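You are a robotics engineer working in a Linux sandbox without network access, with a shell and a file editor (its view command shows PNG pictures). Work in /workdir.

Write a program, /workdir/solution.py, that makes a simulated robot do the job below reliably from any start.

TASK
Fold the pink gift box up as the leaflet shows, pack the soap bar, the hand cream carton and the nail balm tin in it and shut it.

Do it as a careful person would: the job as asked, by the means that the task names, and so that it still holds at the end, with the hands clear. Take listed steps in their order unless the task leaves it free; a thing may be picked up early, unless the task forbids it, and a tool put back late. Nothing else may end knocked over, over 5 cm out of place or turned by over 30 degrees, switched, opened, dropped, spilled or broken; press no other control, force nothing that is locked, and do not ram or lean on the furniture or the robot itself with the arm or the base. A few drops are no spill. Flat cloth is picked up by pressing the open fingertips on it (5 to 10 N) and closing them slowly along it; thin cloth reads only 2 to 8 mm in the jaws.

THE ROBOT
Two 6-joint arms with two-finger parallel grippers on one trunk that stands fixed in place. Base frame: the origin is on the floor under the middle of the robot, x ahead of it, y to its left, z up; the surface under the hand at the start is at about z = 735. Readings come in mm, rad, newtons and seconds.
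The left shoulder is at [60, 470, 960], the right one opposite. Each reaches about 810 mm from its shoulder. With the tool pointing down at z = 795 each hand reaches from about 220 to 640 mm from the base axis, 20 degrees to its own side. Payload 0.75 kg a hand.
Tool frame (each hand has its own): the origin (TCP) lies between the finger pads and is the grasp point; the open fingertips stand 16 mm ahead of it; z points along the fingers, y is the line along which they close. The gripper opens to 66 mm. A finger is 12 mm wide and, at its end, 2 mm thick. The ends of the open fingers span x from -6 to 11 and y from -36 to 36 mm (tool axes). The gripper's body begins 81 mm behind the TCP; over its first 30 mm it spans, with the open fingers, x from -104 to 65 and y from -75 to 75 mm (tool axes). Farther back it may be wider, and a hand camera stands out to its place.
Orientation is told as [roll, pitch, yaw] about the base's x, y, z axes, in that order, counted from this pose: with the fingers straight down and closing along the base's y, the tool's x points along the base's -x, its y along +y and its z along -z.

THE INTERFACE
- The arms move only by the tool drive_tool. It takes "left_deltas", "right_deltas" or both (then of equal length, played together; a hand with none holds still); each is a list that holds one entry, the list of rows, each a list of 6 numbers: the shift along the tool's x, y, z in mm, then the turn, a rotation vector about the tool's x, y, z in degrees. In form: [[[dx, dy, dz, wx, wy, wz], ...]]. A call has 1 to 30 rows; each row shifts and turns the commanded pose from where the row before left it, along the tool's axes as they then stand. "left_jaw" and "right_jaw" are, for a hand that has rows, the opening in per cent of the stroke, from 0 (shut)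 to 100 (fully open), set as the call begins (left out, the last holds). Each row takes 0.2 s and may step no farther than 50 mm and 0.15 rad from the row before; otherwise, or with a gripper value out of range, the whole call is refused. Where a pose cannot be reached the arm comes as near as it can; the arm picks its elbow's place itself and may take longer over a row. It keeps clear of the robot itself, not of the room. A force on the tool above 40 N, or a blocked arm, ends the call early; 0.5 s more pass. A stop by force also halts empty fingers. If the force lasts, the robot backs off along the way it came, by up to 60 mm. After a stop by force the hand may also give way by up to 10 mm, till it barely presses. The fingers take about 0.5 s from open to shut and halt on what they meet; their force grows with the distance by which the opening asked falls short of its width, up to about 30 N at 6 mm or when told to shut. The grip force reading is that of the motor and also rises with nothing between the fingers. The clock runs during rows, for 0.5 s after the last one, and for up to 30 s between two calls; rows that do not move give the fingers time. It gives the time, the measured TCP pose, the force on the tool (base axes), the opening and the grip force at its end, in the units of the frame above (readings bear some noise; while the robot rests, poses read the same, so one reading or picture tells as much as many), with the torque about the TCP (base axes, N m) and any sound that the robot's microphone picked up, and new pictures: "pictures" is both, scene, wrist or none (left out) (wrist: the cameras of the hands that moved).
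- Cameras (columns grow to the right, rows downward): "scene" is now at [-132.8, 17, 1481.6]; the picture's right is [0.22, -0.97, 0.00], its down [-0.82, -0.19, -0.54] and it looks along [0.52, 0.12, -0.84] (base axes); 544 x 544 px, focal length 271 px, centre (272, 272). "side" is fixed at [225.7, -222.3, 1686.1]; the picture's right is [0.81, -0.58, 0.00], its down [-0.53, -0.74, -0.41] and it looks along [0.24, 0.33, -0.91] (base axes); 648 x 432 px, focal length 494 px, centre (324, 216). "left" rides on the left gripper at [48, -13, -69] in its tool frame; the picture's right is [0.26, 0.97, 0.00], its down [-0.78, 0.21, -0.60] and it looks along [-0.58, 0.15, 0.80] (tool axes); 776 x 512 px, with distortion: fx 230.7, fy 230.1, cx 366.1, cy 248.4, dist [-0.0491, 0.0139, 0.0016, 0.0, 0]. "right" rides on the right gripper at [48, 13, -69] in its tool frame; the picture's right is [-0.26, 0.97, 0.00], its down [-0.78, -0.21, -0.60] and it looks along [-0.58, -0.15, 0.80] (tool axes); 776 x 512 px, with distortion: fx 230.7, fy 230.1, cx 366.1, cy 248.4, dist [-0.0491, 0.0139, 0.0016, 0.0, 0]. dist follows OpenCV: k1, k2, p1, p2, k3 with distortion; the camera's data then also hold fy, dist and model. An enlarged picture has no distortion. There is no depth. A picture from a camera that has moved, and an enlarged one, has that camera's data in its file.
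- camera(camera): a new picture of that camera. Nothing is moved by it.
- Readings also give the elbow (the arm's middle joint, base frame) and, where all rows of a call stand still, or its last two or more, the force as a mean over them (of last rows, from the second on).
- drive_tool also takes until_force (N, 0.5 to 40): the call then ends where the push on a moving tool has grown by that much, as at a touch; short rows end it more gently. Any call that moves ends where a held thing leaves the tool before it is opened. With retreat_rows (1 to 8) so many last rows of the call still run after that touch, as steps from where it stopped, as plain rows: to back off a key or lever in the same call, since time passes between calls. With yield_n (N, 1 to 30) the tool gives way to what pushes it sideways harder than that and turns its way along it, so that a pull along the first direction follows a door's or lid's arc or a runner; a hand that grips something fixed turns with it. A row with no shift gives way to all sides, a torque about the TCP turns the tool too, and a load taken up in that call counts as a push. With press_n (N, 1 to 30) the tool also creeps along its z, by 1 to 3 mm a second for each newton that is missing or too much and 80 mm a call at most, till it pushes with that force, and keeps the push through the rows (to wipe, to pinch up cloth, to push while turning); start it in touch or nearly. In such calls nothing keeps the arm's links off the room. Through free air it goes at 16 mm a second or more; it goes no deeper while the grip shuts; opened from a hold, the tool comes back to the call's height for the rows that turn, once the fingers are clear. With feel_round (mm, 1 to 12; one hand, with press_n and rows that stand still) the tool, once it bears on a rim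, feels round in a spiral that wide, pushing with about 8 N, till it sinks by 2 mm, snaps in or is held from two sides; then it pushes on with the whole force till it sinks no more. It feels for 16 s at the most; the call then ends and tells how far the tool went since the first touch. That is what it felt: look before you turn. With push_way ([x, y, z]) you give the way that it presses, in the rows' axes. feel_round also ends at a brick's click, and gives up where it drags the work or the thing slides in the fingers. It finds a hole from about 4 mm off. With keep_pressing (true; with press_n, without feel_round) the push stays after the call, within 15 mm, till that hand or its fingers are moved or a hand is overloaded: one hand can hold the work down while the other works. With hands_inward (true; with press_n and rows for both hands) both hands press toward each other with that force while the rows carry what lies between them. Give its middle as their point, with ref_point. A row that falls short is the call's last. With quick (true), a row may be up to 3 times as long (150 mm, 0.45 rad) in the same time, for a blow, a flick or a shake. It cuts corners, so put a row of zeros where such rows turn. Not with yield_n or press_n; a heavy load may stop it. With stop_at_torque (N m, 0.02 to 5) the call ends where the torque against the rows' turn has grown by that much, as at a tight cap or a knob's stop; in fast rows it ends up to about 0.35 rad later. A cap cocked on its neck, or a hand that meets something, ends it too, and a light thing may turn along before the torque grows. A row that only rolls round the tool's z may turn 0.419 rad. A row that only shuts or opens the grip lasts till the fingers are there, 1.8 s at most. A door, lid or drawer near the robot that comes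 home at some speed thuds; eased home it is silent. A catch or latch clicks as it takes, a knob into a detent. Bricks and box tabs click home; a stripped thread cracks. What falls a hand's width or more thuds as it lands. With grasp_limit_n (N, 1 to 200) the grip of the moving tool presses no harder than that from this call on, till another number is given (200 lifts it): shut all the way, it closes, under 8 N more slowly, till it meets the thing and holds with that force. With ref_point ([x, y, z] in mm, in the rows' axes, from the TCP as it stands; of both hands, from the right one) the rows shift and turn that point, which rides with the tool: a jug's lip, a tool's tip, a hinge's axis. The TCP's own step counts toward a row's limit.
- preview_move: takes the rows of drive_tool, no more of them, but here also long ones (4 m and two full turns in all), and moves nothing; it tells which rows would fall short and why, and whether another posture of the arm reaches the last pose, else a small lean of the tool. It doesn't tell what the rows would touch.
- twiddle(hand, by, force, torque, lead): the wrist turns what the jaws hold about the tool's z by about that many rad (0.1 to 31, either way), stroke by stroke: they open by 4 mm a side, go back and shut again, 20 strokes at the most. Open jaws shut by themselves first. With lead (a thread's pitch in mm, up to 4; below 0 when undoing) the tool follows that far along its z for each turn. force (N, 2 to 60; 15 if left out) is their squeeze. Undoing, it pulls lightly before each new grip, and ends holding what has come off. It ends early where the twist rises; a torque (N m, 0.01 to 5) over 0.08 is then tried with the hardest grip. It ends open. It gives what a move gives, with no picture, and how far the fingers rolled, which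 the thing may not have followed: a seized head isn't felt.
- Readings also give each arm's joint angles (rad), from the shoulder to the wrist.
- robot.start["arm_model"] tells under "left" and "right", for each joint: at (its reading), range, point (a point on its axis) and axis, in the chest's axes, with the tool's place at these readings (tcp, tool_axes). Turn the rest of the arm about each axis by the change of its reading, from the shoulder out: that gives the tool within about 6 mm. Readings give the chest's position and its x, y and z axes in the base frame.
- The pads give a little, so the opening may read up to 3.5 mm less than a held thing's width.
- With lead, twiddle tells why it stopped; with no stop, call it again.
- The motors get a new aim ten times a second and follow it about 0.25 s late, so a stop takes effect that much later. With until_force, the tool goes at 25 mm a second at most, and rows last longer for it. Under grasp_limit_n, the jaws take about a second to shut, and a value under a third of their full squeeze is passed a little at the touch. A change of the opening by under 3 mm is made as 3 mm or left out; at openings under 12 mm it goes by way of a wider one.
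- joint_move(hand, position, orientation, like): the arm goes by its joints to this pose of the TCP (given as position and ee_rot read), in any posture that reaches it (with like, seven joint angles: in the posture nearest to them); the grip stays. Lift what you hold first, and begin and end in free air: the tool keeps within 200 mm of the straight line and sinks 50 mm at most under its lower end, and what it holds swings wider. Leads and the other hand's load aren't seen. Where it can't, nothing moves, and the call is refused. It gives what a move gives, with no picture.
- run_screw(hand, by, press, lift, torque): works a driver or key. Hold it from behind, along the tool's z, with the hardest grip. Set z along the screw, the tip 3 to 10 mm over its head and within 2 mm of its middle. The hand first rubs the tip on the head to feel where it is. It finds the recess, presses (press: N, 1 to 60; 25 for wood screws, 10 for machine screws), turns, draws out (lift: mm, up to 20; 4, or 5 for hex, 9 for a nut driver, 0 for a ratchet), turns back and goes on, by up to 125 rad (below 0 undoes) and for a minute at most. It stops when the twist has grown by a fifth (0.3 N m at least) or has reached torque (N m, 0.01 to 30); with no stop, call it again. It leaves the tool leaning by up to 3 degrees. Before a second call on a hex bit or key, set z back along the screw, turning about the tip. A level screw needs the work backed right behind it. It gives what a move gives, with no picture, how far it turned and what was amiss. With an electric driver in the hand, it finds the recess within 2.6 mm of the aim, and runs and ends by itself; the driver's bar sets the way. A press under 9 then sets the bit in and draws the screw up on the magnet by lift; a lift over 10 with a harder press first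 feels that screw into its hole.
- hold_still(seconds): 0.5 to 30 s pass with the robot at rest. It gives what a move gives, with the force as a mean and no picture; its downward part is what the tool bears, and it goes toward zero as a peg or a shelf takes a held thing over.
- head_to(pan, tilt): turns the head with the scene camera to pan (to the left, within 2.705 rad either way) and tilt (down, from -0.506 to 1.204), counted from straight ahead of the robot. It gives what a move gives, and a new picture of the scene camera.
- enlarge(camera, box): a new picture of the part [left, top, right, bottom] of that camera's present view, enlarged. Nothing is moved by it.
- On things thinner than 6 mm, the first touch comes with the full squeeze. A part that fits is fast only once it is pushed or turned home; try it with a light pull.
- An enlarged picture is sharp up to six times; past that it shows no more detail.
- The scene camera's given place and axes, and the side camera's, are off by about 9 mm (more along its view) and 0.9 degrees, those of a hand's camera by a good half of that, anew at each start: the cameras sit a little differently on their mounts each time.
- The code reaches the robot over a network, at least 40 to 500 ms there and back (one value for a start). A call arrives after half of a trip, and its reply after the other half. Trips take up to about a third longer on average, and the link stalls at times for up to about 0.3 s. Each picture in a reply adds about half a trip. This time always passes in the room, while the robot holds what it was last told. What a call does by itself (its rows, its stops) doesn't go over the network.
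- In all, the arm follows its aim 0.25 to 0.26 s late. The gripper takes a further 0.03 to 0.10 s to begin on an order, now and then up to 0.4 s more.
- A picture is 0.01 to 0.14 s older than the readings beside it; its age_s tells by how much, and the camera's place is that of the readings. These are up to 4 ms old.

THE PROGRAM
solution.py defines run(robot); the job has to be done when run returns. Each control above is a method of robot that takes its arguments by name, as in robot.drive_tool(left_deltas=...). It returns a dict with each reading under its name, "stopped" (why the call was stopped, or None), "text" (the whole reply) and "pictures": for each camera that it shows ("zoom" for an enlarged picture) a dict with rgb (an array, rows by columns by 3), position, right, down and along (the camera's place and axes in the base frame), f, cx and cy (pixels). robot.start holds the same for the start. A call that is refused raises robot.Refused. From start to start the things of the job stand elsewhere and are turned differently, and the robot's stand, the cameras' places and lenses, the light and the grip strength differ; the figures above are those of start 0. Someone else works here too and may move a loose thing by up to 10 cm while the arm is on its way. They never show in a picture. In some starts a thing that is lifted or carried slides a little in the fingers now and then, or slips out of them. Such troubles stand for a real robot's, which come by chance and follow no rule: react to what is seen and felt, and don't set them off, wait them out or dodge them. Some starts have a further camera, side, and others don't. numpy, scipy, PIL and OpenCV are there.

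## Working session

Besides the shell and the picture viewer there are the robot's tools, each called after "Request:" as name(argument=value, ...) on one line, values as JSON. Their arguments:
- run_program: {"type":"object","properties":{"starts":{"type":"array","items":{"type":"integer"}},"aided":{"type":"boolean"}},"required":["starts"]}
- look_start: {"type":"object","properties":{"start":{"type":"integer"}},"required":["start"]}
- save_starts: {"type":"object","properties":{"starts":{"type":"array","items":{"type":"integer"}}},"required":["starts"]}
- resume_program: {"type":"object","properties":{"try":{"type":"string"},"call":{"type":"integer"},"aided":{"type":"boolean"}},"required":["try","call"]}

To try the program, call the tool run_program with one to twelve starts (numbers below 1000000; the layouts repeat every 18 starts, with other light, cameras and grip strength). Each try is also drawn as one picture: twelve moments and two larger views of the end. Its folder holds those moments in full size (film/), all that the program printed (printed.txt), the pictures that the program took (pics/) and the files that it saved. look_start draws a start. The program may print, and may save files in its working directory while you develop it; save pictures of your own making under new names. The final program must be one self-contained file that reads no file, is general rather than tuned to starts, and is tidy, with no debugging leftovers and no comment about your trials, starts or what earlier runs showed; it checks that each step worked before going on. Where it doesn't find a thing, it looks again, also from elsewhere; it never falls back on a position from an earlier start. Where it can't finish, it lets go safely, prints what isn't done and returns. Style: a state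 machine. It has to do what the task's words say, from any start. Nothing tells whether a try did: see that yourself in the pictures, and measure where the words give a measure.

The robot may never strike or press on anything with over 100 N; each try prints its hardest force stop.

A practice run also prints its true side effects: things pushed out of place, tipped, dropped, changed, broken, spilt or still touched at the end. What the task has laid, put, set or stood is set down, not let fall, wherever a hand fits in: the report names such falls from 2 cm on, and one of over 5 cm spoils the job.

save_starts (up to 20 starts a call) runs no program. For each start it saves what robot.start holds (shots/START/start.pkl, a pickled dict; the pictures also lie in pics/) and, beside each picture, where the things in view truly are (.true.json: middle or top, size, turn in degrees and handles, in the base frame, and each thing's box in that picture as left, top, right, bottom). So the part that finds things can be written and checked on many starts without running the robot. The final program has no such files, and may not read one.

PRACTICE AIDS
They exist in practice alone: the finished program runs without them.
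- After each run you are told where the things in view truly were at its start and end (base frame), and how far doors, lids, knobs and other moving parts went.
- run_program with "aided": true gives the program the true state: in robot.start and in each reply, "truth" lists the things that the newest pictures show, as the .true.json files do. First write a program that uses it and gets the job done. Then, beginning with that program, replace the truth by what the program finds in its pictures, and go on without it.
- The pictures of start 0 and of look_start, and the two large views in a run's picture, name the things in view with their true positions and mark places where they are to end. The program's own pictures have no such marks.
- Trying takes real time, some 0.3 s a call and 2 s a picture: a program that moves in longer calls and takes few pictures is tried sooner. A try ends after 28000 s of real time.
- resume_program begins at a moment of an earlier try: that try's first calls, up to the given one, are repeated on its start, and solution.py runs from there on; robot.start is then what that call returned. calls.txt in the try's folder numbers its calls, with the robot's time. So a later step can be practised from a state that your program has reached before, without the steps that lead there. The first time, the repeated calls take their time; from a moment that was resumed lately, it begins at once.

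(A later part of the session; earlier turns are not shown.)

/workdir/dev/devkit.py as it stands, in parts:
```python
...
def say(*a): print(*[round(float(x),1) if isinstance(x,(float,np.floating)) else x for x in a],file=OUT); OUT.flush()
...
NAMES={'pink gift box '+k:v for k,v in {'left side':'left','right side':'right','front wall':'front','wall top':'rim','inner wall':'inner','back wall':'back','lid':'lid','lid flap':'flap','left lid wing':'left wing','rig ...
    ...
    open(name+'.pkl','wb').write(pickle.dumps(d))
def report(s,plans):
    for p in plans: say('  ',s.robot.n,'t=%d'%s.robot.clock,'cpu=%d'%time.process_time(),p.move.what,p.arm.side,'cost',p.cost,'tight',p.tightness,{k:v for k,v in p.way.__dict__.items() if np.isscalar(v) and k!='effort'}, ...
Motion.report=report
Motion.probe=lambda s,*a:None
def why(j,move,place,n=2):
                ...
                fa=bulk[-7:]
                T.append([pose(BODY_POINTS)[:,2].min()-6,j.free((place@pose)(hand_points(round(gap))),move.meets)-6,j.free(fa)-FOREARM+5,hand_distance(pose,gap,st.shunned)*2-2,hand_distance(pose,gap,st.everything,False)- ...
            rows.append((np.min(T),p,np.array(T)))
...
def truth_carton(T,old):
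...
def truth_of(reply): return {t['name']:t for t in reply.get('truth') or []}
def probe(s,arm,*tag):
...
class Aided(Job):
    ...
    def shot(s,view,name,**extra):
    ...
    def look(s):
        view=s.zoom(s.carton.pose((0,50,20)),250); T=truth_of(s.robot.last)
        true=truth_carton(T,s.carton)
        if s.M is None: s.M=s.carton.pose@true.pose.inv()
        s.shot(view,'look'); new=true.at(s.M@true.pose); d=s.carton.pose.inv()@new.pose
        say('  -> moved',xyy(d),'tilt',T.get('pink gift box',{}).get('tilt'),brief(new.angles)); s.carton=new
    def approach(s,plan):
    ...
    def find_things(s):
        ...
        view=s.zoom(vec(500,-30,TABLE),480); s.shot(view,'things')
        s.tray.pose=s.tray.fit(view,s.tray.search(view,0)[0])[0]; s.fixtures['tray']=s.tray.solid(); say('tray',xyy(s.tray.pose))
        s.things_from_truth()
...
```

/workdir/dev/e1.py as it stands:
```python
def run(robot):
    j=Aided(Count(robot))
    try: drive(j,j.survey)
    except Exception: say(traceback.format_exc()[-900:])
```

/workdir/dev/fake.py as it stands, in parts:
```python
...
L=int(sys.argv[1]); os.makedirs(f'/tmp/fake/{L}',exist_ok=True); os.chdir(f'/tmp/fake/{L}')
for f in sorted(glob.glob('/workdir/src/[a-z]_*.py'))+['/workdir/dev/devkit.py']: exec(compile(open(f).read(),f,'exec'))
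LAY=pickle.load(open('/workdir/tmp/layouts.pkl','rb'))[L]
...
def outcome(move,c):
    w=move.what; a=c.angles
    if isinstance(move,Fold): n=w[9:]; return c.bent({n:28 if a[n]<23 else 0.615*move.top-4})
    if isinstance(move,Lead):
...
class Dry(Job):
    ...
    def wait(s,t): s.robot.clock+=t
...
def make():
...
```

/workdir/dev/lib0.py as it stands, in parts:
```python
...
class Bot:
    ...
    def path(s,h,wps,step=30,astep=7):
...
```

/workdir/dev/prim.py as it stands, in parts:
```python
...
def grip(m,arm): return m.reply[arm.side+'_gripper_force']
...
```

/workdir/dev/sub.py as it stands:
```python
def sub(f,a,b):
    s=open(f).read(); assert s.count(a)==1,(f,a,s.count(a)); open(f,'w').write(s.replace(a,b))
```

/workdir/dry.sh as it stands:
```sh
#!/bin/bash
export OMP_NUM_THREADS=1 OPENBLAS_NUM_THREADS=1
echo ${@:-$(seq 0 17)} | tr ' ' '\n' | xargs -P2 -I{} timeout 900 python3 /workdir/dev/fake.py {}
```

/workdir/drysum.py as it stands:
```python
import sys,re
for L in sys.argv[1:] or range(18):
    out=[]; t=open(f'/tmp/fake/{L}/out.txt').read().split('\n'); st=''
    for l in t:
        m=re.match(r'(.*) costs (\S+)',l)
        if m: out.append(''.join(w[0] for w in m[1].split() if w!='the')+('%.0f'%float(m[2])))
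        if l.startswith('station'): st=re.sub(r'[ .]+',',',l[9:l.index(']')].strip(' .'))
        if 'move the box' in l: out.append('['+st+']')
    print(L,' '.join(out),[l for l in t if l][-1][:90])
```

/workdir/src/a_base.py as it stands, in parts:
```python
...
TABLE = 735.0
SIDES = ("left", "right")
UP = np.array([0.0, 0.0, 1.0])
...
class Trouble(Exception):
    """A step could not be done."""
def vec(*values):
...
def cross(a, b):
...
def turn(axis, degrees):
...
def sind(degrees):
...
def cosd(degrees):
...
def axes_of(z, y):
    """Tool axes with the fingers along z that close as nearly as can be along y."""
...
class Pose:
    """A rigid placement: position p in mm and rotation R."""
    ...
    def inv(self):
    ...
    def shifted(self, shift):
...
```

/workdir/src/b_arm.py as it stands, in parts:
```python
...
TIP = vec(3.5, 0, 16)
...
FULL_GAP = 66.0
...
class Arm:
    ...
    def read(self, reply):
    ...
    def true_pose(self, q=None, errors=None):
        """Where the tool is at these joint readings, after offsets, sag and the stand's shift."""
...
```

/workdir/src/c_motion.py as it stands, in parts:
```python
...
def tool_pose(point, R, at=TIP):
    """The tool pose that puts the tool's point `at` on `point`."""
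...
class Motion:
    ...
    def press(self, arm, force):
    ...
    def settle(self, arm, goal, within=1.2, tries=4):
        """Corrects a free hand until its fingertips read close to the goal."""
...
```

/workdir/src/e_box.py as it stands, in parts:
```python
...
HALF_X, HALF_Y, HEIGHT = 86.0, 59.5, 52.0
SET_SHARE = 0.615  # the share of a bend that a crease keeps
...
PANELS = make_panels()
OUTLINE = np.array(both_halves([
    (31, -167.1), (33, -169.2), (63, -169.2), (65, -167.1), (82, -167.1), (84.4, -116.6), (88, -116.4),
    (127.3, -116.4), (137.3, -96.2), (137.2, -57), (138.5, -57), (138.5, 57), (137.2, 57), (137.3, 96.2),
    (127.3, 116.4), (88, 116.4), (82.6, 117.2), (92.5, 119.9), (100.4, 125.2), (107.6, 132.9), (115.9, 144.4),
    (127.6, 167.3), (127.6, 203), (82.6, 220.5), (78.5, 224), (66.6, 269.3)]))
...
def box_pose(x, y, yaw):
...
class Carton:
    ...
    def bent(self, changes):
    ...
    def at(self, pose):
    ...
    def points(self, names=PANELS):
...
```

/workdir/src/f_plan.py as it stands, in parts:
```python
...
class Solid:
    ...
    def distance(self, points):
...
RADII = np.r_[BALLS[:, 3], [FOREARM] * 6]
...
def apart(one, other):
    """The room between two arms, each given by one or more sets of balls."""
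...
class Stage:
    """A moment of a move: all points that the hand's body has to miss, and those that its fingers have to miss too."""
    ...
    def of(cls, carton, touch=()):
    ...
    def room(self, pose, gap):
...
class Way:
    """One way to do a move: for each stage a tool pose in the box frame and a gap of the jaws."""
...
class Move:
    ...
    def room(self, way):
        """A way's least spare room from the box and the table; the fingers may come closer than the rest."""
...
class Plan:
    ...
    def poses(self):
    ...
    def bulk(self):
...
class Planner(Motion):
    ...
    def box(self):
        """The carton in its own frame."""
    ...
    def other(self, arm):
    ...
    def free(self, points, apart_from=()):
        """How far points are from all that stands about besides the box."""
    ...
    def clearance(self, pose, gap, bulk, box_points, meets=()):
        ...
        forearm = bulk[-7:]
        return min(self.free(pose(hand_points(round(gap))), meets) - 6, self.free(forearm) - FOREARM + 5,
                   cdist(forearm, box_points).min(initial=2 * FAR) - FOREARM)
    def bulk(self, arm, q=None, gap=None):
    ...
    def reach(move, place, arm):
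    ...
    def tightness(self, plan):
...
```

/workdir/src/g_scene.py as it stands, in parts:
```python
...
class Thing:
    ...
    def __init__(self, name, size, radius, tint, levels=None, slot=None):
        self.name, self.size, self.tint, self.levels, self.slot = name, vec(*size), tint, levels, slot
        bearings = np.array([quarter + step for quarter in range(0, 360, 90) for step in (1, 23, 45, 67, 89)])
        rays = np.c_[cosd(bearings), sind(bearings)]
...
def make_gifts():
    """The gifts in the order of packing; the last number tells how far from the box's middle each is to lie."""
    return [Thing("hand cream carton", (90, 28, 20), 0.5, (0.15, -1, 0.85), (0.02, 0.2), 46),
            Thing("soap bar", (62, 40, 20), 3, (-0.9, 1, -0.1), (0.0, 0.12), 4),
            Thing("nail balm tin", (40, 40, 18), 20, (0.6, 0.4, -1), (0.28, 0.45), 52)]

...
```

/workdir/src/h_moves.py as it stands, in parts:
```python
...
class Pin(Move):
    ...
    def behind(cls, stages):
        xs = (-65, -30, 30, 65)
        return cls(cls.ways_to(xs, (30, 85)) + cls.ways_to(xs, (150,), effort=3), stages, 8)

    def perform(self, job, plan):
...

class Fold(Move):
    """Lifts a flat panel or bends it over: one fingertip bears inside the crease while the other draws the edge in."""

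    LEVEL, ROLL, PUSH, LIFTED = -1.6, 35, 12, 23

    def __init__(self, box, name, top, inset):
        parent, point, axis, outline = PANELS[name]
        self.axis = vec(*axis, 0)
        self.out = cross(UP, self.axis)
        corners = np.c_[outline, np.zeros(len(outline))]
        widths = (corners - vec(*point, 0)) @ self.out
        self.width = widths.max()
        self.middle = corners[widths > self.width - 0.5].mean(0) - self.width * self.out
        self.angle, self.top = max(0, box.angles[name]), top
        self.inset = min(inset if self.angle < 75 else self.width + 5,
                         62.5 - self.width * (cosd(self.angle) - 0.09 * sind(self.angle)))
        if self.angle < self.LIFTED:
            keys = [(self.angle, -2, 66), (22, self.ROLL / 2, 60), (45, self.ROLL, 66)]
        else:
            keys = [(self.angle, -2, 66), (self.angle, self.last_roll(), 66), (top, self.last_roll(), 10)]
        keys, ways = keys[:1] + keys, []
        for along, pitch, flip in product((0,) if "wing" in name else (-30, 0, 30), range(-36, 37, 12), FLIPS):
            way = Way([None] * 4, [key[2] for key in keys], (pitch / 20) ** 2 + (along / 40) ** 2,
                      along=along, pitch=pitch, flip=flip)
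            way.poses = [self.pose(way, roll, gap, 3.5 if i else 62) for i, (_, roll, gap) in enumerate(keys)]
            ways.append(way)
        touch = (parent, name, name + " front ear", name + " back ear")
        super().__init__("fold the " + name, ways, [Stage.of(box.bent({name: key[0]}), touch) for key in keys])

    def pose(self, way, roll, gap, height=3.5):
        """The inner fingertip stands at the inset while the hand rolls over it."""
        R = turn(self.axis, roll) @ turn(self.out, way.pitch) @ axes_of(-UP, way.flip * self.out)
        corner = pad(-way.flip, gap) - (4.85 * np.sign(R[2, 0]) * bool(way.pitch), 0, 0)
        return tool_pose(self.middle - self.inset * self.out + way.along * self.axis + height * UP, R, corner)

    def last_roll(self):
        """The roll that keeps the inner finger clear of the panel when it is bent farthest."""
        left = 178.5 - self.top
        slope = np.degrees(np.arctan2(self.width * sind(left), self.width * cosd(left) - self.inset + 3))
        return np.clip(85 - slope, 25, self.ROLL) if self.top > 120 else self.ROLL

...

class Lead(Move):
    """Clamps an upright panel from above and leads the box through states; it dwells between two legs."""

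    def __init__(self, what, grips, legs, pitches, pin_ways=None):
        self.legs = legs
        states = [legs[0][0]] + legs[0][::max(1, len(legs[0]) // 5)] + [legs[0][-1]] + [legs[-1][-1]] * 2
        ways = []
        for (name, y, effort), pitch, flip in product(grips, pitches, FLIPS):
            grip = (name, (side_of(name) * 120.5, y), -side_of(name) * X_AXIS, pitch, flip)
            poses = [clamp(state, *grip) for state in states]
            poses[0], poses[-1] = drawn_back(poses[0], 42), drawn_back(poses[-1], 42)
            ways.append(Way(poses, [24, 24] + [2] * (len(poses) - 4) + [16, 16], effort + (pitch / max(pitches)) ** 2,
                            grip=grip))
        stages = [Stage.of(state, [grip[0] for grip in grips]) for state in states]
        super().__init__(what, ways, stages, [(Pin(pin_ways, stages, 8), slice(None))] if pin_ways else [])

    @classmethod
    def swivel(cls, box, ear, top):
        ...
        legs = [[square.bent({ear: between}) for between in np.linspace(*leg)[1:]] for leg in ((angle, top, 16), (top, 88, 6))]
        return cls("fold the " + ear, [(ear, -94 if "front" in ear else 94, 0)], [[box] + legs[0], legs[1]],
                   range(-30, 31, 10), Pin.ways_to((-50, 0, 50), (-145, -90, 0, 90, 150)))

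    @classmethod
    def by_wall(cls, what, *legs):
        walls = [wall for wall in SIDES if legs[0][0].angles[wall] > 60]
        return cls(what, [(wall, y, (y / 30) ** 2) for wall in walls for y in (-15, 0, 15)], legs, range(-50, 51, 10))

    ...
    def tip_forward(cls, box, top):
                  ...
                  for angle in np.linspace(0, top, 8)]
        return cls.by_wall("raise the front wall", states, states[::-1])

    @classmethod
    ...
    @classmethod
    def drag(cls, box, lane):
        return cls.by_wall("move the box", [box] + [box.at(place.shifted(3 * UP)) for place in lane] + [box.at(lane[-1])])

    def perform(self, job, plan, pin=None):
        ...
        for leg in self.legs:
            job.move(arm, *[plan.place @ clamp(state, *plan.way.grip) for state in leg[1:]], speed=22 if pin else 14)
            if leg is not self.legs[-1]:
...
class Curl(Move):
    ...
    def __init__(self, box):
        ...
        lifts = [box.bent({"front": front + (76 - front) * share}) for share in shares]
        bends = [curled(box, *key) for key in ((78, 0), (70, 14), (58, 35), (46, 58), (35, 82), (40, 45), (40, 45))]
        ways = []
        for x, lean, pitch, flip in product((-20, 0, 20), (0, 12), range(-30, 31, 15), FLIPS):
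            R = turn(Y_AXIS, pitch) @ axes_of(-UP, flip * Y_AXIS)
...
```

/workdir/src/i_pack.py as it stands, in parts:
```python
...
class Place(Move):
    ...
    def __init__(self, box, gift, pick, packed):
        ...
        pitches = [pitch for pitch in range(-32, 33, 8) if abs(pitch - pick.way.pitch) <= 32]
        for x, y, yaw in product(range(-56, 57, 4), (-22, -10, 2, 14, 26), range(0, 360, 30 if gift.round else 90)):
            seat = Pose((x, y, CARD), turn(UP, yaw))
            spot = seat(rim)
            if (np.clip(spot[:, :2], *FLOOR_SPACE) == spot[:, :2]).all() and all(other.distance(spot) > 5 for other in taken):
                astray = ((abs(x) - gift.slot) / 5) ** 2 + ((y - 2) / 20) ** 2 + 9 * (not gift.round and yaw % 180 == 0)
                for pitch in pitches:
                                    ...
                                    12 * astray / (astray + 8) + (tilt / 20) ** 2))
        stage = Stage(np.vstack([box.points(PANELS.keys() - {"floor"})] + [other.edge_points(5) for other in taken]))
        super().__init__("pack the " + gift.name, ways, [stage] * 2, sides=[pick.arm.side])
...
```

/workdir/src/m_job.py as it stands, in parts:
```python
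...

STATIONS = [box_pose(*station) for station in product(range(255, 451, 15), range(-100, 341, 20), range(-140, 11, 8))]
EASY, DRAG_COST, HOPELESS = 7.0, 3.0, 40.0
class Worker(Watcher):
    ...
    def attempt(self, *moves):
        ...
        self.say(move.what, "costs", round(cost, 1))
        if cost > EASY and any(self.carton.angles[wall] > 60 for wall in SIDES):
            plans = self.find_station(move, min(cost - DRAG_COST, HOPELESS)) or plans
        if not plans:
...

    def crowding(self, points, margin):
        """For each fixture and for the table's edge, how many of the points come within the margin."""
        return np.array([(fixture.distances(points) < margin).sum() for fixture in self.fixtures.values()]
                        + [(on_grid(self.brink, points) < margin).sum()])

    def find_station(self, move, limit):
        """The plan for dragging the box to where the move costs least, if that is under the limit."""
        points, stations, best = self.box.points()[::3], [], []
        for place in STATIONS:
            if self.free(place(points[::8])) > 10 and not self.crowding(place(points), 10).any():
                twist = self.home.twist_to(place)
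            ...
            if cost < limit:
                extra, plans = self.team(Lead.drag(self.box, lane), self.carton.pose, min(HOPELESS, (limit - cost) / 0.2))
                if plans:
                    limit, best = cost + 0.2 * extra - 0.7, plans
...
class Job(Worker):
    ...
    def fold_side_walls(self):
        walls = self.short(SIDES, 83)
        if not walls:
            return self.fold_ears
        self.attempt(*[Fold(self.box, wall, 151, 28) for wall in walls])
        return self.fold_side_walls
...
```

```bash
cd /workdir; python3 - <<'E'
import sys; sys.path.insert(0,'dev')
from sub import sub
s=open('src/h_moves.py').read()
a=s.index('class Fold(Move):'); b=s.index('class Lead(Move):')
s=s[:a]+'''class Fold(Move):
    """Lifts a flat panel or bends it over: one fingertip bears inside the crease while the other draws the edge in."""

    LEVEL, ROLL, PUSH, LIFTED = -1.6, 35, 12, 39

    def __init__(self, box, name, top, inset):
        parent, point, axis, outline = PANELS[name]
        self.axis = vec(*axis, 0)
        self.out = cross(UP, self.axis)
        corners = np.c_[outline, np.zeros(len(outline))]
        widths = (corners - vec(*point, 0)) @ self.out
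        self.width = widths.max()
        self.middle = corners[widths > self.width - 0.5].mean(0) - self.width * self.out
        self.angle, self.top = max(0, box.angles[name]), top
        self.straddle = min(inset, FULL_GAP - 4.5 - self.width * cosd(self.angle - 3))
        if self.angle < self.LIFTED:
            self.inset = self.straddle = min(self.straddle, 14)
            keys = [(self.angle, -2, 66), (self.angle + 22, self.ROLL / 2, 60), (45, self.ROLL, 66)]
        else:
            self.inset = inset
            keys = [(self.angle, -2, 66), (self.angle, self.last_roll(), 66), (top, self.last_roll(), 10)]
        keys, ways = keys[:1] + keys, []
        for along, pitch, flip in product((0,) if "wing" in name else (-30, 0, 30), range(-36, 37, 12), FLIPS):
            way = Way([None] * 4, [key[2] for key in keys], (pitch / 20) ** 2 + (along / 40) ** 2,
                      along=along, pitch=pitch, flip=flip)
            way.poses = [self.pose(way, roll, gap) for _, roll, gap in keys]
            way.poses[0] = way.poses[0].shifted(58 * UP + (self.inset - self.straddle) * self.out)
            ways.append(way)
        touch = (parent, name, name + " front ear", name + " back ear")
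        super().__init__("fold the " + name, ways, [Stage.of(box.bent({name: key[0]}), touch) for key in keys])

    def pose(self, way, roll, gap):
        """The inner fingertip stands at the inset while the hand rolls over it."""
        R = turn(self.axis, roll) @ turn(self.out, way.pitch) @ axes_of(-UP, way.flip * self.out)
        corner = pad(-way.flip, gap) - (4.85 * np.sign(R[2, 0]) * bool(way.pitch), 0, 0)
        return tool_pose(self.middle - self.inset * self.out + way.along * self.axis + 3.5 * UP, R, corner)

    def last_roll(self):
        """The roll that keeps the inner finger clear of the panel when it is bent farthest."""
        left = 178.5 - self.top
        slope = np.degrees(np.arctan2(self.width * sind(left), self.width * cosd(left) - self.inset + 3))
        return np.clip(85 - slope, 25, self.ROLL) if self.top > 120 else self.ROLL

    def span(self, angle, roll):
        """The gap at which the outer finger holds the panel at an angle."""
        depth = self.width * sind(angle - roll) - self.inset * sind(roll)
        by_edge = self.inset * cosd(roll) + self.width * cosd(angle - roll) - 0.095 * depth - 1
        return max(by_edge, (self.inset * sind(angle) + 1) / sind(angle - roll) if angle - roll > 60 else 0)

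    def perform(self, job, plan):
        arm, (hover, level) = plan.arm, plan.poses[:2]

        def pose(*key):
            return plan.place @ self.pose(plan.way, *key)
        job.approach(plan)
        job.move(arm, hover.shifted(-52 * UP), speed=12, free=True)
        job.move(arm, level.shifted(6 * UP), speed=3, free=True)
        job.settle(arm, level.shifted(6 * UP), tries=2)
        job.move(arm, level, speed=2, rest=0)
        job.press(arm, self.PUSH)
        self.inset = (self.middle - (plan.place.inv() @ arm.true_pose())(pad(-plan.way.flip, arm.gap))) @ self.out
        (self.lift if self.angle < self.LIFTED else self.bend)(job, arm, pose)
        job.move(arm, level.shifted(6 * UP), push=NO_PUSH, speed=4, rest=0)
        job.move(arm, hover)

    def lift(self, job, arm, pose):
        """Pinches the panel's edge and rolls it up, stroke by stroke."""
        angle = self.angle
        for _ in range(5):
            gap = self.span(angle, 0)
            job.move(arm, pose(self.LEVEL, gap), speed=1.5, jaw=gap)
            job.move(arm, jaw=gap - 16, grasp_limit_n=7)
            held = arm.gap > gap - 14.5 or angle > 12
            job.say("stroke", self.inset, angle, gap, arm.gap, held)
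            while angle > 12 and self.span(angle, 0) > arm.gap + 3.5:
                angle += 1
            rolls = np.linspace(0, self.ROLL, 9)[1:]
            angles = rolls + np.degrees(np.arcsin(np.minimum(0.9, sind(angle + 1) + self.inset * sind(rolls) / self.width)))
            job.move(arm, *[pose(roll, self.span(bent, roll) - roll / 9) for roll, bent in zip(rolls, angles)],
                     speed=6, rest=8)
            angle = SET_SHARE * angles[-1] - 7 if held else max(angle, 4)
            self.let_go(job, arm, pose, self.ROLL)
            if angle > self.LIFTED:
                break

    def bend(self, job, arm, pose):
        """Shuts the jaws step by step, so that the outer finger bends the panel past upright."""
        last = self.span(self.angle, 6)
        job.move(arm, pose(6, min(last, FULL_GAP)), speed=4, jaw=last, rest=0)
        for angle in np.linspace(self.angle, self.top, 120):
            roll = np.clip(angle - 72, 6, self.last_roll())
            gap = self.span(angle, roll)
            if last - gap > (2 if angle == self.top else 5.5):
                job.move(arm, pose(roll, gap), speed=30, jaw=gap, rest=0, grasp_limit_n=14)
                last = gap
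                if arm.gap > gap + 13:
                    job.say("jammed", angle, gap, arm.gap)
                    return self.let_go(job, arm, pose, roll)
        if self.top > 120:
            job.move(arm, pose(roll, gap), speed=3, push=-16 * UP, jaw=0, rest=2)
        job.wait(DWELL)
        job.probe(arm, "bent", self.inset, gap)
        return self.let_go(job, arm, pose, roll)

    def let_go(self, job, arm, pose, roll):
        for gap in np.linspace(arm.gap, FULL_GAP, 2 + int((FULL_GAP - arm.gap) / 14))[1:]:
            job.move(arm, pose(roll, gap), jaw=gap, rest=0, speed=12, grasp_limit_n=FULL_GRIP, push=-10 * UP)
        job.move(arm, pose(self.LEVEL, FULL_GAP), speed=12, rest=0, push=-self.PUSH * UP)


'''+s[b:]
open('src/h_moves.py','w').write(s)
f='src/h_moves.py'
sub(f,'''    def __init__(self, what, grips, legs, pitches, pin_ways=None):
        self.legs = legs
        states = [legs[0][0]] + legs[0][::max(1, len(legs[0]) // 5)] + [legs[0][-1]] + [legs[-1][-1]] * 2
''','''    def __init__(self, what, grips, legs, pitches, speed):
        self.legs, self.speed = legs, speed
        states = [legs[0][0]] + legs[0][::max(1, len(legs[0]) // 5)] + [legs[0][-1]] + [legs[-1][-1]] * 2
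''')
sub(f,'''        stages = [Stage.of(state, [grip[0] for grip in grips]) for state in states]
        super().__init__(what, ways, stages, [(Pin(pin_ways, stages, 8), slice(None))] if pin_ways else [])
''','''        super().__init__(what, ways, [Stage.of(state, [grip[0] for grip in grips]) for state in states])
''')
sub(f,'''        return cls("fold the " + ear, [(ear, -94 if "front" in ear else 94, 0)], [[box] + legs[0], legs[1]],
                   range(-30, 31, 10), Pin.ways_to((-50, 0, 50), (-145, -90, 0, 90, 150)))
''','''        move = cls("fold the " + ear, [(ear, -94 if "front" in ear else 94, 0)], [[box] + legs[0], legs[1]],
                   range(-30, 31, 10), 22)
        move.helpers = [(Pin(Pin.ways_to((-50, 0, 50), (-145, -90, 0, 90, 150)), move.stages, 8), slice(None))]
        return move
''')
sub(f,'legs, range(-50, 51, 10))','legs, range(-50, 51, 10), 14)')
sub(f,'''        return cls.by_wall("raise the front wall", states, states[::-1])
''','''        back = [state.bent({"front": max(state.angles["front"], 0.54 * top)}) for state in states[::-1]]
        return cls.by_wall("raise the front wall", states, back)
''')
sub(f,'''    def drag(cls, box, lane):
        return cls.by_wall("move the box", [box] + [box.at(place.shifted(3 * UP)) for place in lane] + [box.at(lane[-1])])
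''','''    def drag(cls, box, lane, tray=None):
        """Slides the box along a free lane. A tray that lies on the blank is held back by its far side."""
        move = cls.by_wall("move the box", [box] + [box.at(place.shifted(3 * UP)) for place in lane] + [box.at(lane[-1])])
        move.swept = move.swept[:0]
        if tray:
            touches = [(tray.shifted(2.5 * UP) @ way.touch, way.effort) for way in Pin.ways_to((-74, 0, 74), (-84, 0, 84))]
            aways = cdist([touch(TIP) for touch, _ in touches], box.points()[::3]).min(1)
            pin = Pin([Pin.way(touch, effort + (80 / away) ** 2) for (touch, effort), away in zip(touches, aways)],
                      move.stages, 6)
            pin.meets = ("tray",)
            move.helpers = [(pin, slice(None))]
        return move
''')
sub(f,'speed=22 if pin else 14','speed=self.speed')
f='src/m_job.py'
sub(f,'''        points, stations, best = self.box.points()[::3], [], []
''','''        points, stations, best = self.box.points()[::3], [], []
        tray = self.carton.pose.inv() @ self.tray.pose if self.is_trapped() else None
''')
sub(f,'''                extra, plans = self.team(Lead.drag(self.box, lane), self.carton.pose, min(HOPELESS, (limit - cost) / 0.2))
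''','''                drag = Lead.drag(self.box, lane, tray)
                extra, plans = self.team(drag, self.carton.pose, min(HOPELESS, (limit - cost) / 0.2))
''')
sub(f,'''        if cost > EASY and any(self.carton.angles[wall] > 60 for wall in SIDES):
''','''        cost += HOPELESS * self.is_trapped()
        if cost > EASY and any(self.carton.angles[wall] > 60 for wall in SIDES):
''')
sub(f,'''    def crowding(self''','''    def is_trapped(self):
        """Whether the tray lies on the blank."""
        return self.fixtures["tray"].distance(self.carton.points()) < 2

    def crowding(self''')
sub(f,'Fold(self.box, wall, 151, 28)','Fold(self.box, wall, 150, 27.5)')
sub(f,'self.short(SIDES, 83)','self.short(SIDES, 82)')
f='src/i_pack.py'
sub(f,'range(-56, 57, 4)','range(-56, 57, 2)')
sub(f,'''((abs(x) - gift.slot) / 5) ** 2 + ((y - 2) / 20) ** 2 + 9 * (not gift.round and yaw % 180 == 0)''','''((abs(x) - gift.slot[0]) / 2) ** 2 + ((y - 2) / 25) ** 2 + 9 * (yaw % 180 != gift.slot[1])''')
sub(f,'''range(0, 360, 30 if gift.round else 90)''','''range(0, 360, 90)''')
sub(f,'''        stage = Stage(np.vstack''','''        if not ways:
            raise Trouble(f"the box has no room for the {gift.name}")
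        stage = Stage(np.vstack''')
sub(f,'other.distance(spot) > 5','other.distance(spot) > 3')
f='src/g_scene.py'
sub(f,'(0.02, 0.2), 46)','(0.02, 0.2), (10, 90))'); sub(f,'(0.0, 0.12), 4)','(0.0, 0.12), (44, 0))'); sub(f,'(0.28, 0.45), 52)','(0.28, 0.45), (54, 0))')
sub(f,"the last number tells how far from the box's middle each is to lie","the last pair tells how far from the box's middle each is to lie, and its turn")
f='dev/devkit.py'
sub(f,'''        true=truth_carton(T,s.carton)
''','''        s.M0=s.M or Pose()
        for k in ('left','right','left front ear','right front ear','left back ear','right back ear','inner','front','left wing','right wing','flap'):
            if k not in [NAMES.get(n) for n in T] and (s.M is None and k in SIDES or any(w in getattr(s,'what','') for w in k.split()[-1:]) or 'front' in getattr(s,'what','') and k=='inner'):
                s.zoom(s.carton.points([k]).mean(0),60); T.update(truth_of(s.robot.last))
        true=truth_carton(T,s.carton)
''')
sub(f,"s.shot(view,'look')","s.shot(view,'look',TT=T,what=getattr(s,'what',''))")
sub(f,'''def report(s,plans):
''','''def report(s,plans):
    s.what=plans[0].move.what
''')
sub(f,"s.tray.search(view,0)","s.tray.search(view,0,(s.brink>30)&(GRID[...,0]<750))")
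sub('dev/fake.py','28 if a[n]<23','44 if a[n]<39')
E
python3 - <<'E'
import pickle,glob
for f in sorted(glob.glob('/workdir/runs/045_start3/look*.pkl'))[:6]:
    T=pickle.load(open(f,'rb'))['extra']['T']; print(len(T),[n.replace('pink gift box','') for n in T])
E
./mk.sh dev/e1.py; time ./dry.sh 4 8 13 0 1 7 ; python3 drysum.py 4 8 13 0 1 7
```

```text
16 ['', 'soap bar', ' inside', 'hand cream carton', 'nail balm tin', ' left lid wing', ' left back ear', ' right front ear', 'gift box leaflet', ' lid flap', 'gift goods tray', ' left side', ' lid', ' right side', ' inner wall', ' back wall']
16 ['', 'soap bar', ' inside', 'hand cream carton', 'nail balm tin', ' left lid wing', ' left back ear', ' right front ear', 'gift box leaflet', ' left side', ' lid flap', 'gift goods tray', ' lid', ' right side', ' back wall', ' inner wall']
16 ['', 'soap bar', ' inside', 'hand cream carton', 'nail balm tin', ' left lid wing', ' left back ear', ' right front ear', 'gift box leaflet', ' left side', ' lid flap', 'gift goods tray', ' lid', ' right side', ' back wall', ' inner wall']
16 ['', 'soap bar', ' inside', 'hand cream carton', 'nail balm tin', ' left lid wing', ' left back ear', ' right front ear', 'gift box leaflet', ' left side', ' lid flap', 'gift goods tray', ' lid', ' right side', ' back wall', ' inner wall']
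15 ['', 'soap bar', ' inside', 'hand cream carton', 'nail balm tin', ' left lid wing', ' left back ear', ' left side', 'gift box leaflet', ' lid', ' lid flap', ' right front ear', 'gift goods tray', ' back wall', ' left front ear']
15 ['', 'soap bar', ' inside', 'hand cream carton', 'nail balm tin', ' left lid wing', ' left back ear', ' left side', 'gift box leaflet', ' lid', ' lid flap', ' right front ear', 'gift goods tray', ' back wall', ' left front ear']
4 fl1 fl1 frinf [330,140,-84] fr1 fr1 frfe3 flfeinf [390,80,-60] flbe1 flfe3 frbeinf [315,80,-36] frbe1 rfwinf [360,80,-44] rfw3 bfwtinf Trouble: no hand can bend the front wall's top
8 fl2 fl1 fr18 [330,280,-84] fr1 fr1 flfeinf Trouble: no hand can fold the left front ear
13 fl1 fl1 fr2 [315,220,-92] fr1 fr1 flfeinf Trouble: no hand can fold the left front ear
0 fl1 fl1 fr3 fr5 flbe2 frfe3 frbe4 flfeinf [345,60,4] flfe1 rfwinf [405,100,-28] rfw2 bfwtinf [330,-20,-20] bfwt1 rfwi2 fbwinf [345,120,-44] fbw1 flw0 flw0 frw6 frw7 [285,160,-60] frw3 ff1 ff4 sbu10 [330,100,-68] sbu0 phcc2 psbinf [315,20,-52] phcc0 psb1 pnbt0 sl7 DONE 567 1467.0 69.3
1 fl0 fl0 fr4 fr6 frfe2 flbe2 flfe5 frbeinf [330,120,-44] frbe1 rfwinf [360,160,-44] rfw2 bfwtinf [405,100,-100] bfwt2 rfwi2 fbwinf [345,120,-44] fbw1 flw0 flw0 frw6 frw6 ff1 ff4 sbu1 phcc2 psb17 [315,0,-60] phcc0 psb0 pnbt0 slinf [345,120,-52] sl4 DONE 560 1444.2 154.8
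7 fr2 fr3 fl8 [390,160,-20] fl1 fl0 frbe1 flbe1 flfe2 frfe7 [360,240,-4] frfe2 rfw3 bfwtinf Trouble: no hand can bend the front wall's top
real	3m25.290s
user	5m37.171s
sys	0m0.463s
```

```bash
cd /workdir; cat > tmp/t2.py <<'E'
import sys; sys.path.insert(0,'/workdir/dev')
from fake import *
j=make(); j.carton=j.carton.at(box_pose(*eval(sys.argv[2]))).bent(dict.fromkeys(SIDES,87))
if sys.argv[3]=='curl': j.carton=j.carton.bent({**dict.fromkeys(EARS,87),'front':33}); m=Curl(j.box)
else: m=Lead.swivel(j.box,sys.argv[3],148)
pts=j.box.points()[::3]
ok=[p for p in STATIONS if not j.crowding(p(pts),10).any()]
import collections
D=collections.defaultdict(list); good=[]
for p in ok: D[round(xyy(p)[2])].append(p)
for yaw,ps in sorted(D.items()):
    c=[min(j.reach(m,p,a)[0].min() for a in j.arms.values()) for p in ps]; P=np.array([p.p[:2] for p in ps])
    k=np.argsort(c)[:6]; T=[j.team(m,ps[i])[0] for i in k]
    say(yaw,len(ps),P.min(0),P.max(0),min(c),'team',min(T),'lanes',sum(bool(j.find_lane(pts,ps[i])) for i in k))
    if min(T)<9: good.append(ps[k[np.argmin(T)]])
print(open('out.txt').read())
import env
O=np.c_[OUTLINE,0*OUTLINE[:,0]]; O[:,0]=np.where(O[:,1]<117,np.clip(O[:,0],-88,88),O[:,0])
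cv2.imwrite(f'/workdir/tmp/m{L}.png',cv2.resize(env.draw_layout(LAY,[(j.carton.pose(O),(255,0,0))]+[(p(O),(200,0,200)) for p in good[::3]],L),None,fx=2,fy=2))
E
python3 tmp/t2.py 4 360,80,-44 curl & python3 tmp/t2.py 8 330,280,-84 "left front ear" > tmp/o8; wait; cat tmp/o8;  python3 tmp/t2.py 7 360,240,-4 curl >/dev/null & python3 tmp/t2.py 13 315,220,-92 "left front ear" >/dev/null; wait; cd tmp; python3 -c "
from env import *
tile([cv2.imread(f'm{i}.png') for i in (4,8,7,13)],2)"
```

```text
-140 13 [360. 260.] [405. 340.] 0.8 team 3.2 lanes 0
-132 4 [375. 260.] [390. 300.] 0.7 team 4.4 lanes 0
-124 2 [375. 240.] [375. 260.] 0.6 team 3.7 lanes 0
-68 3 [375.  80.] [390. 120.] 1.0 team inf lanes 3
-60 5 [375.  80.] [390. 120.] 1.0 team inf lanes 5
-52 2 [375.  80.] [375. 100.] 1.1 team inf lanes 2
-44 1 [375. 100.] [375. 100.] 1.2 team inf lanes 1
-36 6 [360. 100.] [390. 140.] 1.3 team inf lanes 6
-28 17 [345.  80.] [390. 200.] 1.3 team inf lanes 6
-20 34 [330.  80.] [405. 260.] 1.3 team inf lanes 6
-12 58 [315.  80.] [420. 320.] 1.3 team inf lanes 6
-4 85 [300.  60.] [435. 340.] 1.4 team inf lanes 6
4 103 [300.  60.] [450. 340.] 1.4 team inf lanes 6

-100 1 [330. 320.] [330. 320.] 1.1 team inf lanes 1
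-92 3 [330. 280.] [345. 300.] 1.9 team inf lanes 3
-84 3 [330. 260.] [345. 280.] 1.3 team inf lanes 3
-76 3 [330. 240.] [345. 260.] 1.2 team inf lanes 3
-68 3 [345. 200.] [360. 220.] 0.7 team inf lanes 3
-60 2 [345. 200.] [345. 220.] 0.6 team inf lanes 2
-52 2 [345. 200.] [345. 220.] 0.4 team inf lanes 2
-44 3 [345. 200.] [360. 220.] 0.3 team inf lanes 3
-36 2 [345. 200.] [345. 220.] 0.2 team inf lanes 2
-28 5 [330. 180.] [345. 240.] 0.1 team inf lanes 3
-20 3 [330. 200.] [330. 240.] 0.1 team inf lanes 1
-12 7 [315. 160.] [330. 260.] 0.0 team inf lanes 2
-4 11 [300. 180.] [315. 300.] 0.0 team inf lanes 2
4 10 [300. 180.] [330. 320.] 0.0 team inf lanes 1
```

View /workdir/tmp/a.png

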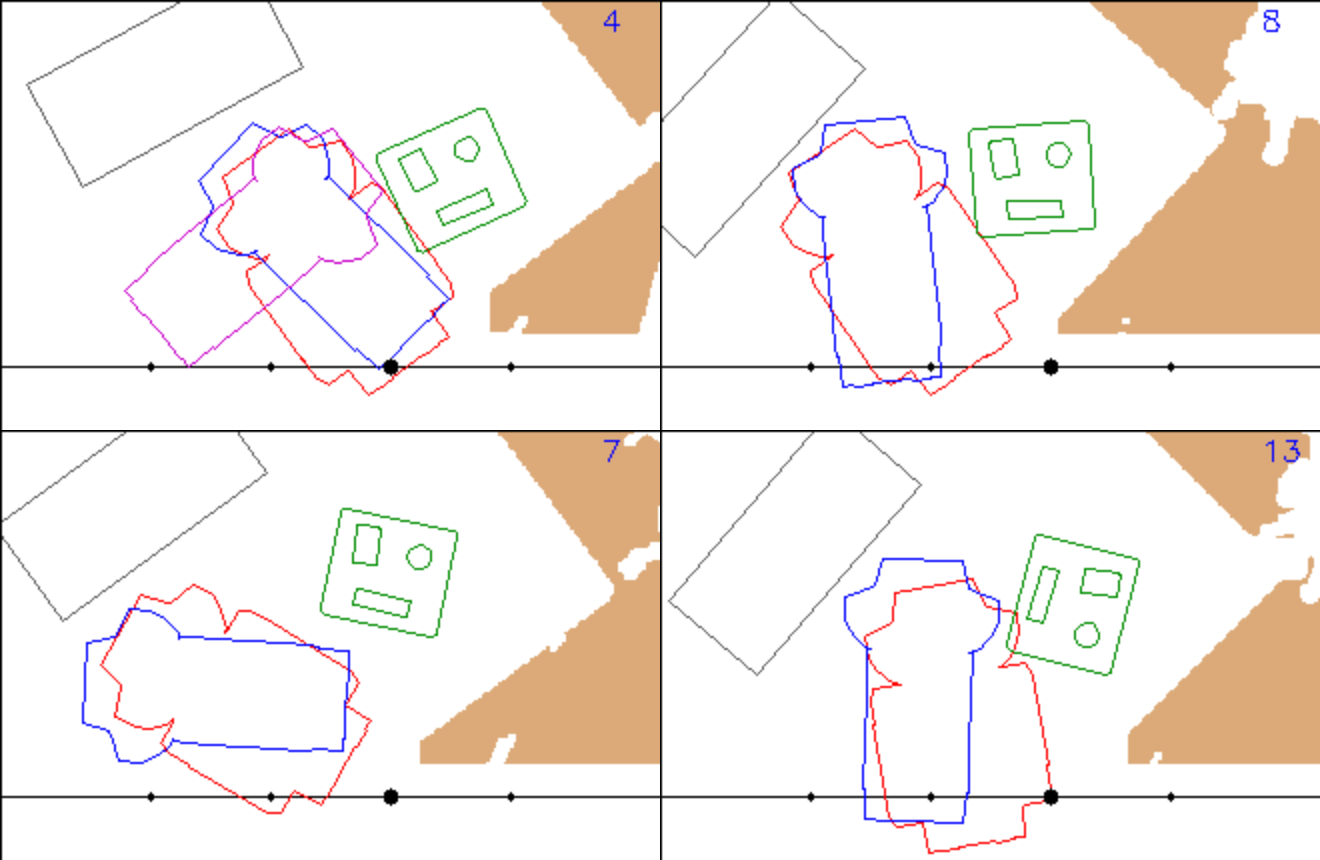

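```bash
cd /workdir; cat >> dev/devkit.py <<'E'
def whyteam(j,move,place):
    say('at',xyy(place))
    for side in move.sides:
        arm=j.arms[side]; works=[p for p in j.rank(move,place,arm) if j.tightness(p)<99]
        for h,sl in move.helpers if works else ():
            hs=[p for p in j.rank(h,place,j.other(arm)) if j.tightness(p)<99]
            b=max([(apart(p.bulk,w.bulk[sl]),p,w) for p in hs for w in works[:12]],key=lambda k:k[0],default=None)
            say(' ',side,'works',len(works),min(w.cost+w.tightness for w in works),h.what,len(hs),b and (round(b[0],1),b[1].way.poses[1](TIP),b[1].way.poses[1].R[:,2],round(b[1].cost,1),b[2].way.poses[1].R[:,2]))
        if not works: say(' ',side,'no work; ranked',len(j.rank(move,place,arm)))
E
cat > tmp/t2.py <<'E'
import sys; sys.path.insert(0,'/workdir/dev')
from fake import *
j=make(); j.carton=j.carton.bent(dict.fromkeys(SIDES,87))
if sys.argv[2]=='curl': j.carton=j.carton.bent({**dict.fromkeys(EARS,87),'front':33}); m=Curl(j.box)
elif sys.argv[2]=='roll': j.carton=j.carton.bent({**dict.fromkeys(EARS,87),'front':42,'rim':45}); m=Roll(j.box)
else: m=Lead.swivel(j.box,sys.argv[2],148)
for a in sys.argv[3:]: whyteam(j,m,box_pose(*eval(a)))
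print(open('out.txt').read().replace('np.float64','').replace('array',''))
E
python3 tmp/t2.py 4 curl 375,100,-52 360,100,-36 330,140,-12 330,240,-4 > tmp/o4 & python3 tmp/t2.py 8 "left front ear" 345,210,-60 345,200,-36 320,200,-8; wait; cat tmp/o4
```

```text
at [345. 210. -60.]
  left no work; ranked 5
  right no work; ranked 0
at [345. 200. -36.]
  left no work; ranked 5
  right no work; ranked 0
at [320. 200.  -8.]
  left no work; ranked 5
  right no work; ranked 0

at [375. 100. -52.]
  left works 9 1.8 hold the box down 1 ((-62.1), ([28.7, 34.3,  8.7]), ([-0.2,  0.4, -0.9]), (3.5), ([-0.3,  0. , -1. ]))
  right no work; ranked 0
at [360. 100. -36.]
  left works 7 1.8 hold the box down 0 None
  right no work; ranked 0
at [330. 140. -12.]
  left works 8 2.4 hold the box down 0 None
  right no work; ranked 0
at [330. 240.  -4.]
  left works 10 1.9 hold the box down 0 None
  right no work; ranked 0
```

```bash
cd /workdir; python3 - <<'E'
import sys; sys.path.insert(0,'dev')
from sub import sub
f='src/h_moves.py'
sub(f,'''        return cls(cls.ways_to(xs, (30, 85)) + cls.ways_to(xs, (150,), effort=3), stages, 8)''','''        return cls(cls.ways_to(xs, (30, 85)) + cls.ways_to(xs, (150,), effort=3)
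                   + cls.ways_to((-HALF_X, HALF_X), (-15, 10, 35), on_wall=True, effort=4), stages, 10)''')
sub('tmp/t2.py','whyteam(j,m,box_pose(*eval(a)))',"(why if 'ear' in sys.argv[2] else whyteam)(j,m,box_pose(*eval(a)))")
E
python3 tmp/t2.py 4 curl 375,100,-52 360,100,-36 330,140,-12 330,240,-4 > tmp/o4 & python3 tmp/t2.py 8 "left front ear" 345,210,-60 355,215,-44 345,270,-84 330,200,-8; wait; cat tmp/o4 | grep -v "no work"
```

```text
why fold the left front ear squeeze 10.2
  left reachable 5 of 14
    3.6 [-87.8 -94.   35.2] [ 0.1 -0.2 -1. ] table,fix,forefix,finger,body,fore [ 92.5 -11.9  27.    3.5  39.   82. ] [3 1 0 6 1 0]
    0.7 [-87.8 -94.   35.2] [ 0.1  0.  -1. ] table,fix,forefix,finger,body,fore [105.1 -19.4  27.    9.2  56.   82. ] [6 1 0 6 3 0]
  right reachable 0 of 14
why fold the left front ear squeeze 20.9
  left reachable 5 of 14
    3.1 [-87.8 -94.   35.2] [ 0.1 -0.2 -1. ] table,fix,forefix,finger,body,fore [ 92.5 -11.9  27.    3.5  39.   82. ] [3 1 0 6 1 0]
    0.3 [-87.8 -94.   35.2] [ 0.1  0.  -1. ] table,fix,forefix,finger,body,fore [105.1 -17.   27.    9.2  56.   82. ] [6 1 0 6 3 0]
  right reachable 0 of 14
why fold the left front ear squeeze 30.0
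  left reachable 6 of 14
    1.4 [-87.8 -94.   35.2] [ 0.1  0.  -1. ] table,fix,forefix,finger,body,fore [105.1  11.   27.    9.2  56.   82. ] [6 2 0 6 3 0]
    4.6 [-87.8 -94.   35.2] [ 0.1 -0.2 -1. ] table,fix,forefix,finger,body,fore [92.5 10.1 27.   3.5 39.  82. ] [3 8 0 6 1 0]
  right reachable 0 of 14
why fold the left front ear squeeze 36.7
  left reachable 5 of 14
    1.3 [-87.8 -94.   35.2] [ 0.1 -0.2 -1. ] table,fix,forefix,finger,body,fore [ 92.5 -12.9  27.    3.5  39.   82. ] [3 3 0 6 1 0]
    0.0 [-87.8 -94.   35.2] [ 0.1  0.  -1. ] table,fix,forefix,finger,body,fore [105.1 -14.3  27.    9.2  56.   82. ] [6 1 0 6 3 0]
  right reachable 0 of 14

at [375. 100. -52.]
  left works 9 1.8 hold the box down 80 ((-5.1), ([75. , 11.9, 60.1]), ([-0.8,  0.4, -0.5]), (5.2), ([ 0.,  0., -1.]))
at [360. 100. -36.]
  left works 7 1.8 hold the box down 34 ((-5.1), ([75. , 11.9, 60.1]), ([-0.8,  0.4, -0.5]), (8.3), ([ 0. ,  0.2, -1. ]))
at [330. 140. -12.]
  left works 8 2.4 hold the box down 0 None
at [330. 240.  -4.]
  left works 10 1.9 hold the box down 0 None
```

```bash
cd /workdir; cat > tmp/t3.py <<'E'
import sys; sys.path.insert(0,'/workdir/dev')
from fake import *
j=make(); j.carton=j.carton.bent({**dict.fromkeys(EARS+list(SIDES),87),'front':33}); m=Curl(j.box)
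place=box_pose(360,100,-36); arm=j.arms['left']
hs=[p for p in j.rank(m.helpers[0][0],place,j.other(arm)) if j.tightness(p)<99]
for w in j.rank(m,place,arm):
    r,p=max([(apart(p.bulk,w.bulk),p) for p in hs],key=lambda k:k[0])
    D=cdist(p.bulk.reshape(-1,3),w.bulk.reshape(-1,3))-np.resize(RADII,40)[:,None]-np.resize(RADII,280); a,b=np.unravel_index(D.argmin(),D.shape)
    print(w.way.poses[7](TIP)[0].round(),w.way.poses[1].R[:,2],w.way.flip,round(w.cost,1),round(m.room(w.way),1),round(j.tightness(w),1),round(r),'pin ball',a%20,'work',divmod(int(b),20),w.path[:,4].min().round(1),w.path[:,4].max().round(1),w.path[0,5].round(1))
E
python3 tmp/t3.py 4
```

```text
-20.0 [ 0.   0.2 -1. ] 1 1.3 5.2 1.6 -5 pin ball 2 work (11, 11) 0.8 1.3 0.7
0.0 [ 0.  0. -1.] 1 1.5 10.0 0.3 -17 pin ball 2 work (11, 11) 0.9 1.3 0.5
-20.0 [ 0.  0. -1.] 1 1.6 5.2 1.6 -5 pin ball 2 work (11, 11) 0.8 1.3 0.5
20.0 [ 0.  0. -1.] 1 1.8 1.8 3.0 -27 pin ball 6 work (11, 11) 0.9 1.4 0.5
0.0 [ 0.   0.2 -1. ] 1 1.8 10.0 1.3 -17 pin ball 2 work (11, 11) 0.9 1.4 0.6
20.0 [ 0.3  0.2 -0.9] 1 2.6 -7.2 inf 6 pin ball 9 work (10, 11) 0.5 1.1 0.8
20.0 [ 0.3  0.  -1. ] 1 2.8 -7.2 inf 6 pin ball 9 work (10, 11) 0.5 1.0 0.7
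0.0 [ 0.3  0.2 -0.9] 1 3.0 -6.0 inf 19 pin ball 9 work (10, 11) 0.5 1.0 0.8
20.0 [ 0.   0.2 -1. ] 1 3.2 1.8 3.0 -27 pin ball 6 work (11, 11) 0.9 1.5 0.6
0.0 [ 0.3  0.  -1. ] 1 3.3 -6.0 inf 19 pin ball 9 work (10, 11) 0.5 0.9 0.7
-20.0 [ 0.3  0.2 -0.9] 1 3.6 -3.6 inf 34 pin ball 9 work (10, 11) 0.4 1.0 0.9
-20.0 [ 0.3  0.  -1. ] 1 3.8 -3.6 inf 34 pin ball 9 work (10, 11) 0.4 0.9 0.7
-20.0 [-0.3  0.  -1. ] 1 3.8 9.8 0.4 -39 pin ball 6 work (9, 11) 1.2 1.7 0.5
```

```bash
cd /workdir; python3 - <<'E'
import sys; sys.path.insert(0,'dev')
from sub import sub
f='src/h_moves.py'
sub(f,'((78, 0), (70, 14), (58, 35), (46, 58), (35, 82), (40, 45), (40, 45))','((76, 0), (66, 14), (53, 35), (40, 58), (28, 82), (38, 45), (38, 45))')
sub(f,'product((-20, 0, 20), (0, 12), range(-30, 31, 15), FLIPS)','product(range(-40, 41, 20), (0, 12), range(-30, 31, 10), FLIPS)')
sub(f,'''        move.helpers = [(Pin(Pin.ways_to((-50, 0, 50), (-145, -90, 0, 90, 150)), move.stages, 8), slice(None))]
''','''        spots = Pin.ways_to((-68, -35, 0, 35, 68), (-150, -90, 0, 90, 150)) \\
            + Pin.ways_to((-side_of(ear) * HALF_X,), (-35, 0, 35), on_wall=True, effort=4)
        move.helpers = [(Pin(spots, move.stages, 8), slice(None))]
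''')
sub(f,'[24, 24] + [2]','[20, 20] + [2]')
sub(f,'side_of(name) * 120.5','side_of(name) * 122')
f='src/m_job.py'
sub(f,'product(range(255, 451, 15), range(-100, 341, 20), range(-140, 11, 8))','product(range(255, 451, 12), range(-100, 421, 16), range(-172, 21, 8))')
sub(f,'on_grid(self.brink, points) < margin','on_grid(self.brink, points[points[:, 2] < TABLE + 8]) < margin')
sub(f,'self.free(place(points[::8])) > 10 and not self.crowding(place(points), 10).any()','self.free(place(points[::8])) > 8 and not self.crowding(place(points), 8).any()')
sub('src/f_plan.py','meets) - 6','meets) - 4')
E
sed -i 's/move.meets)-6/move.meets)-4/' dev/devkit.py
./mk.sh dev/e1.py; time ./dry.sh 4 8 13 7 16 12; python3 drysum.py 4 8 13 7 16 12
```

```text
Still running in the background as job /tmp/bash_jobs.1000/765ba1bcab85 (pid 6346).
```

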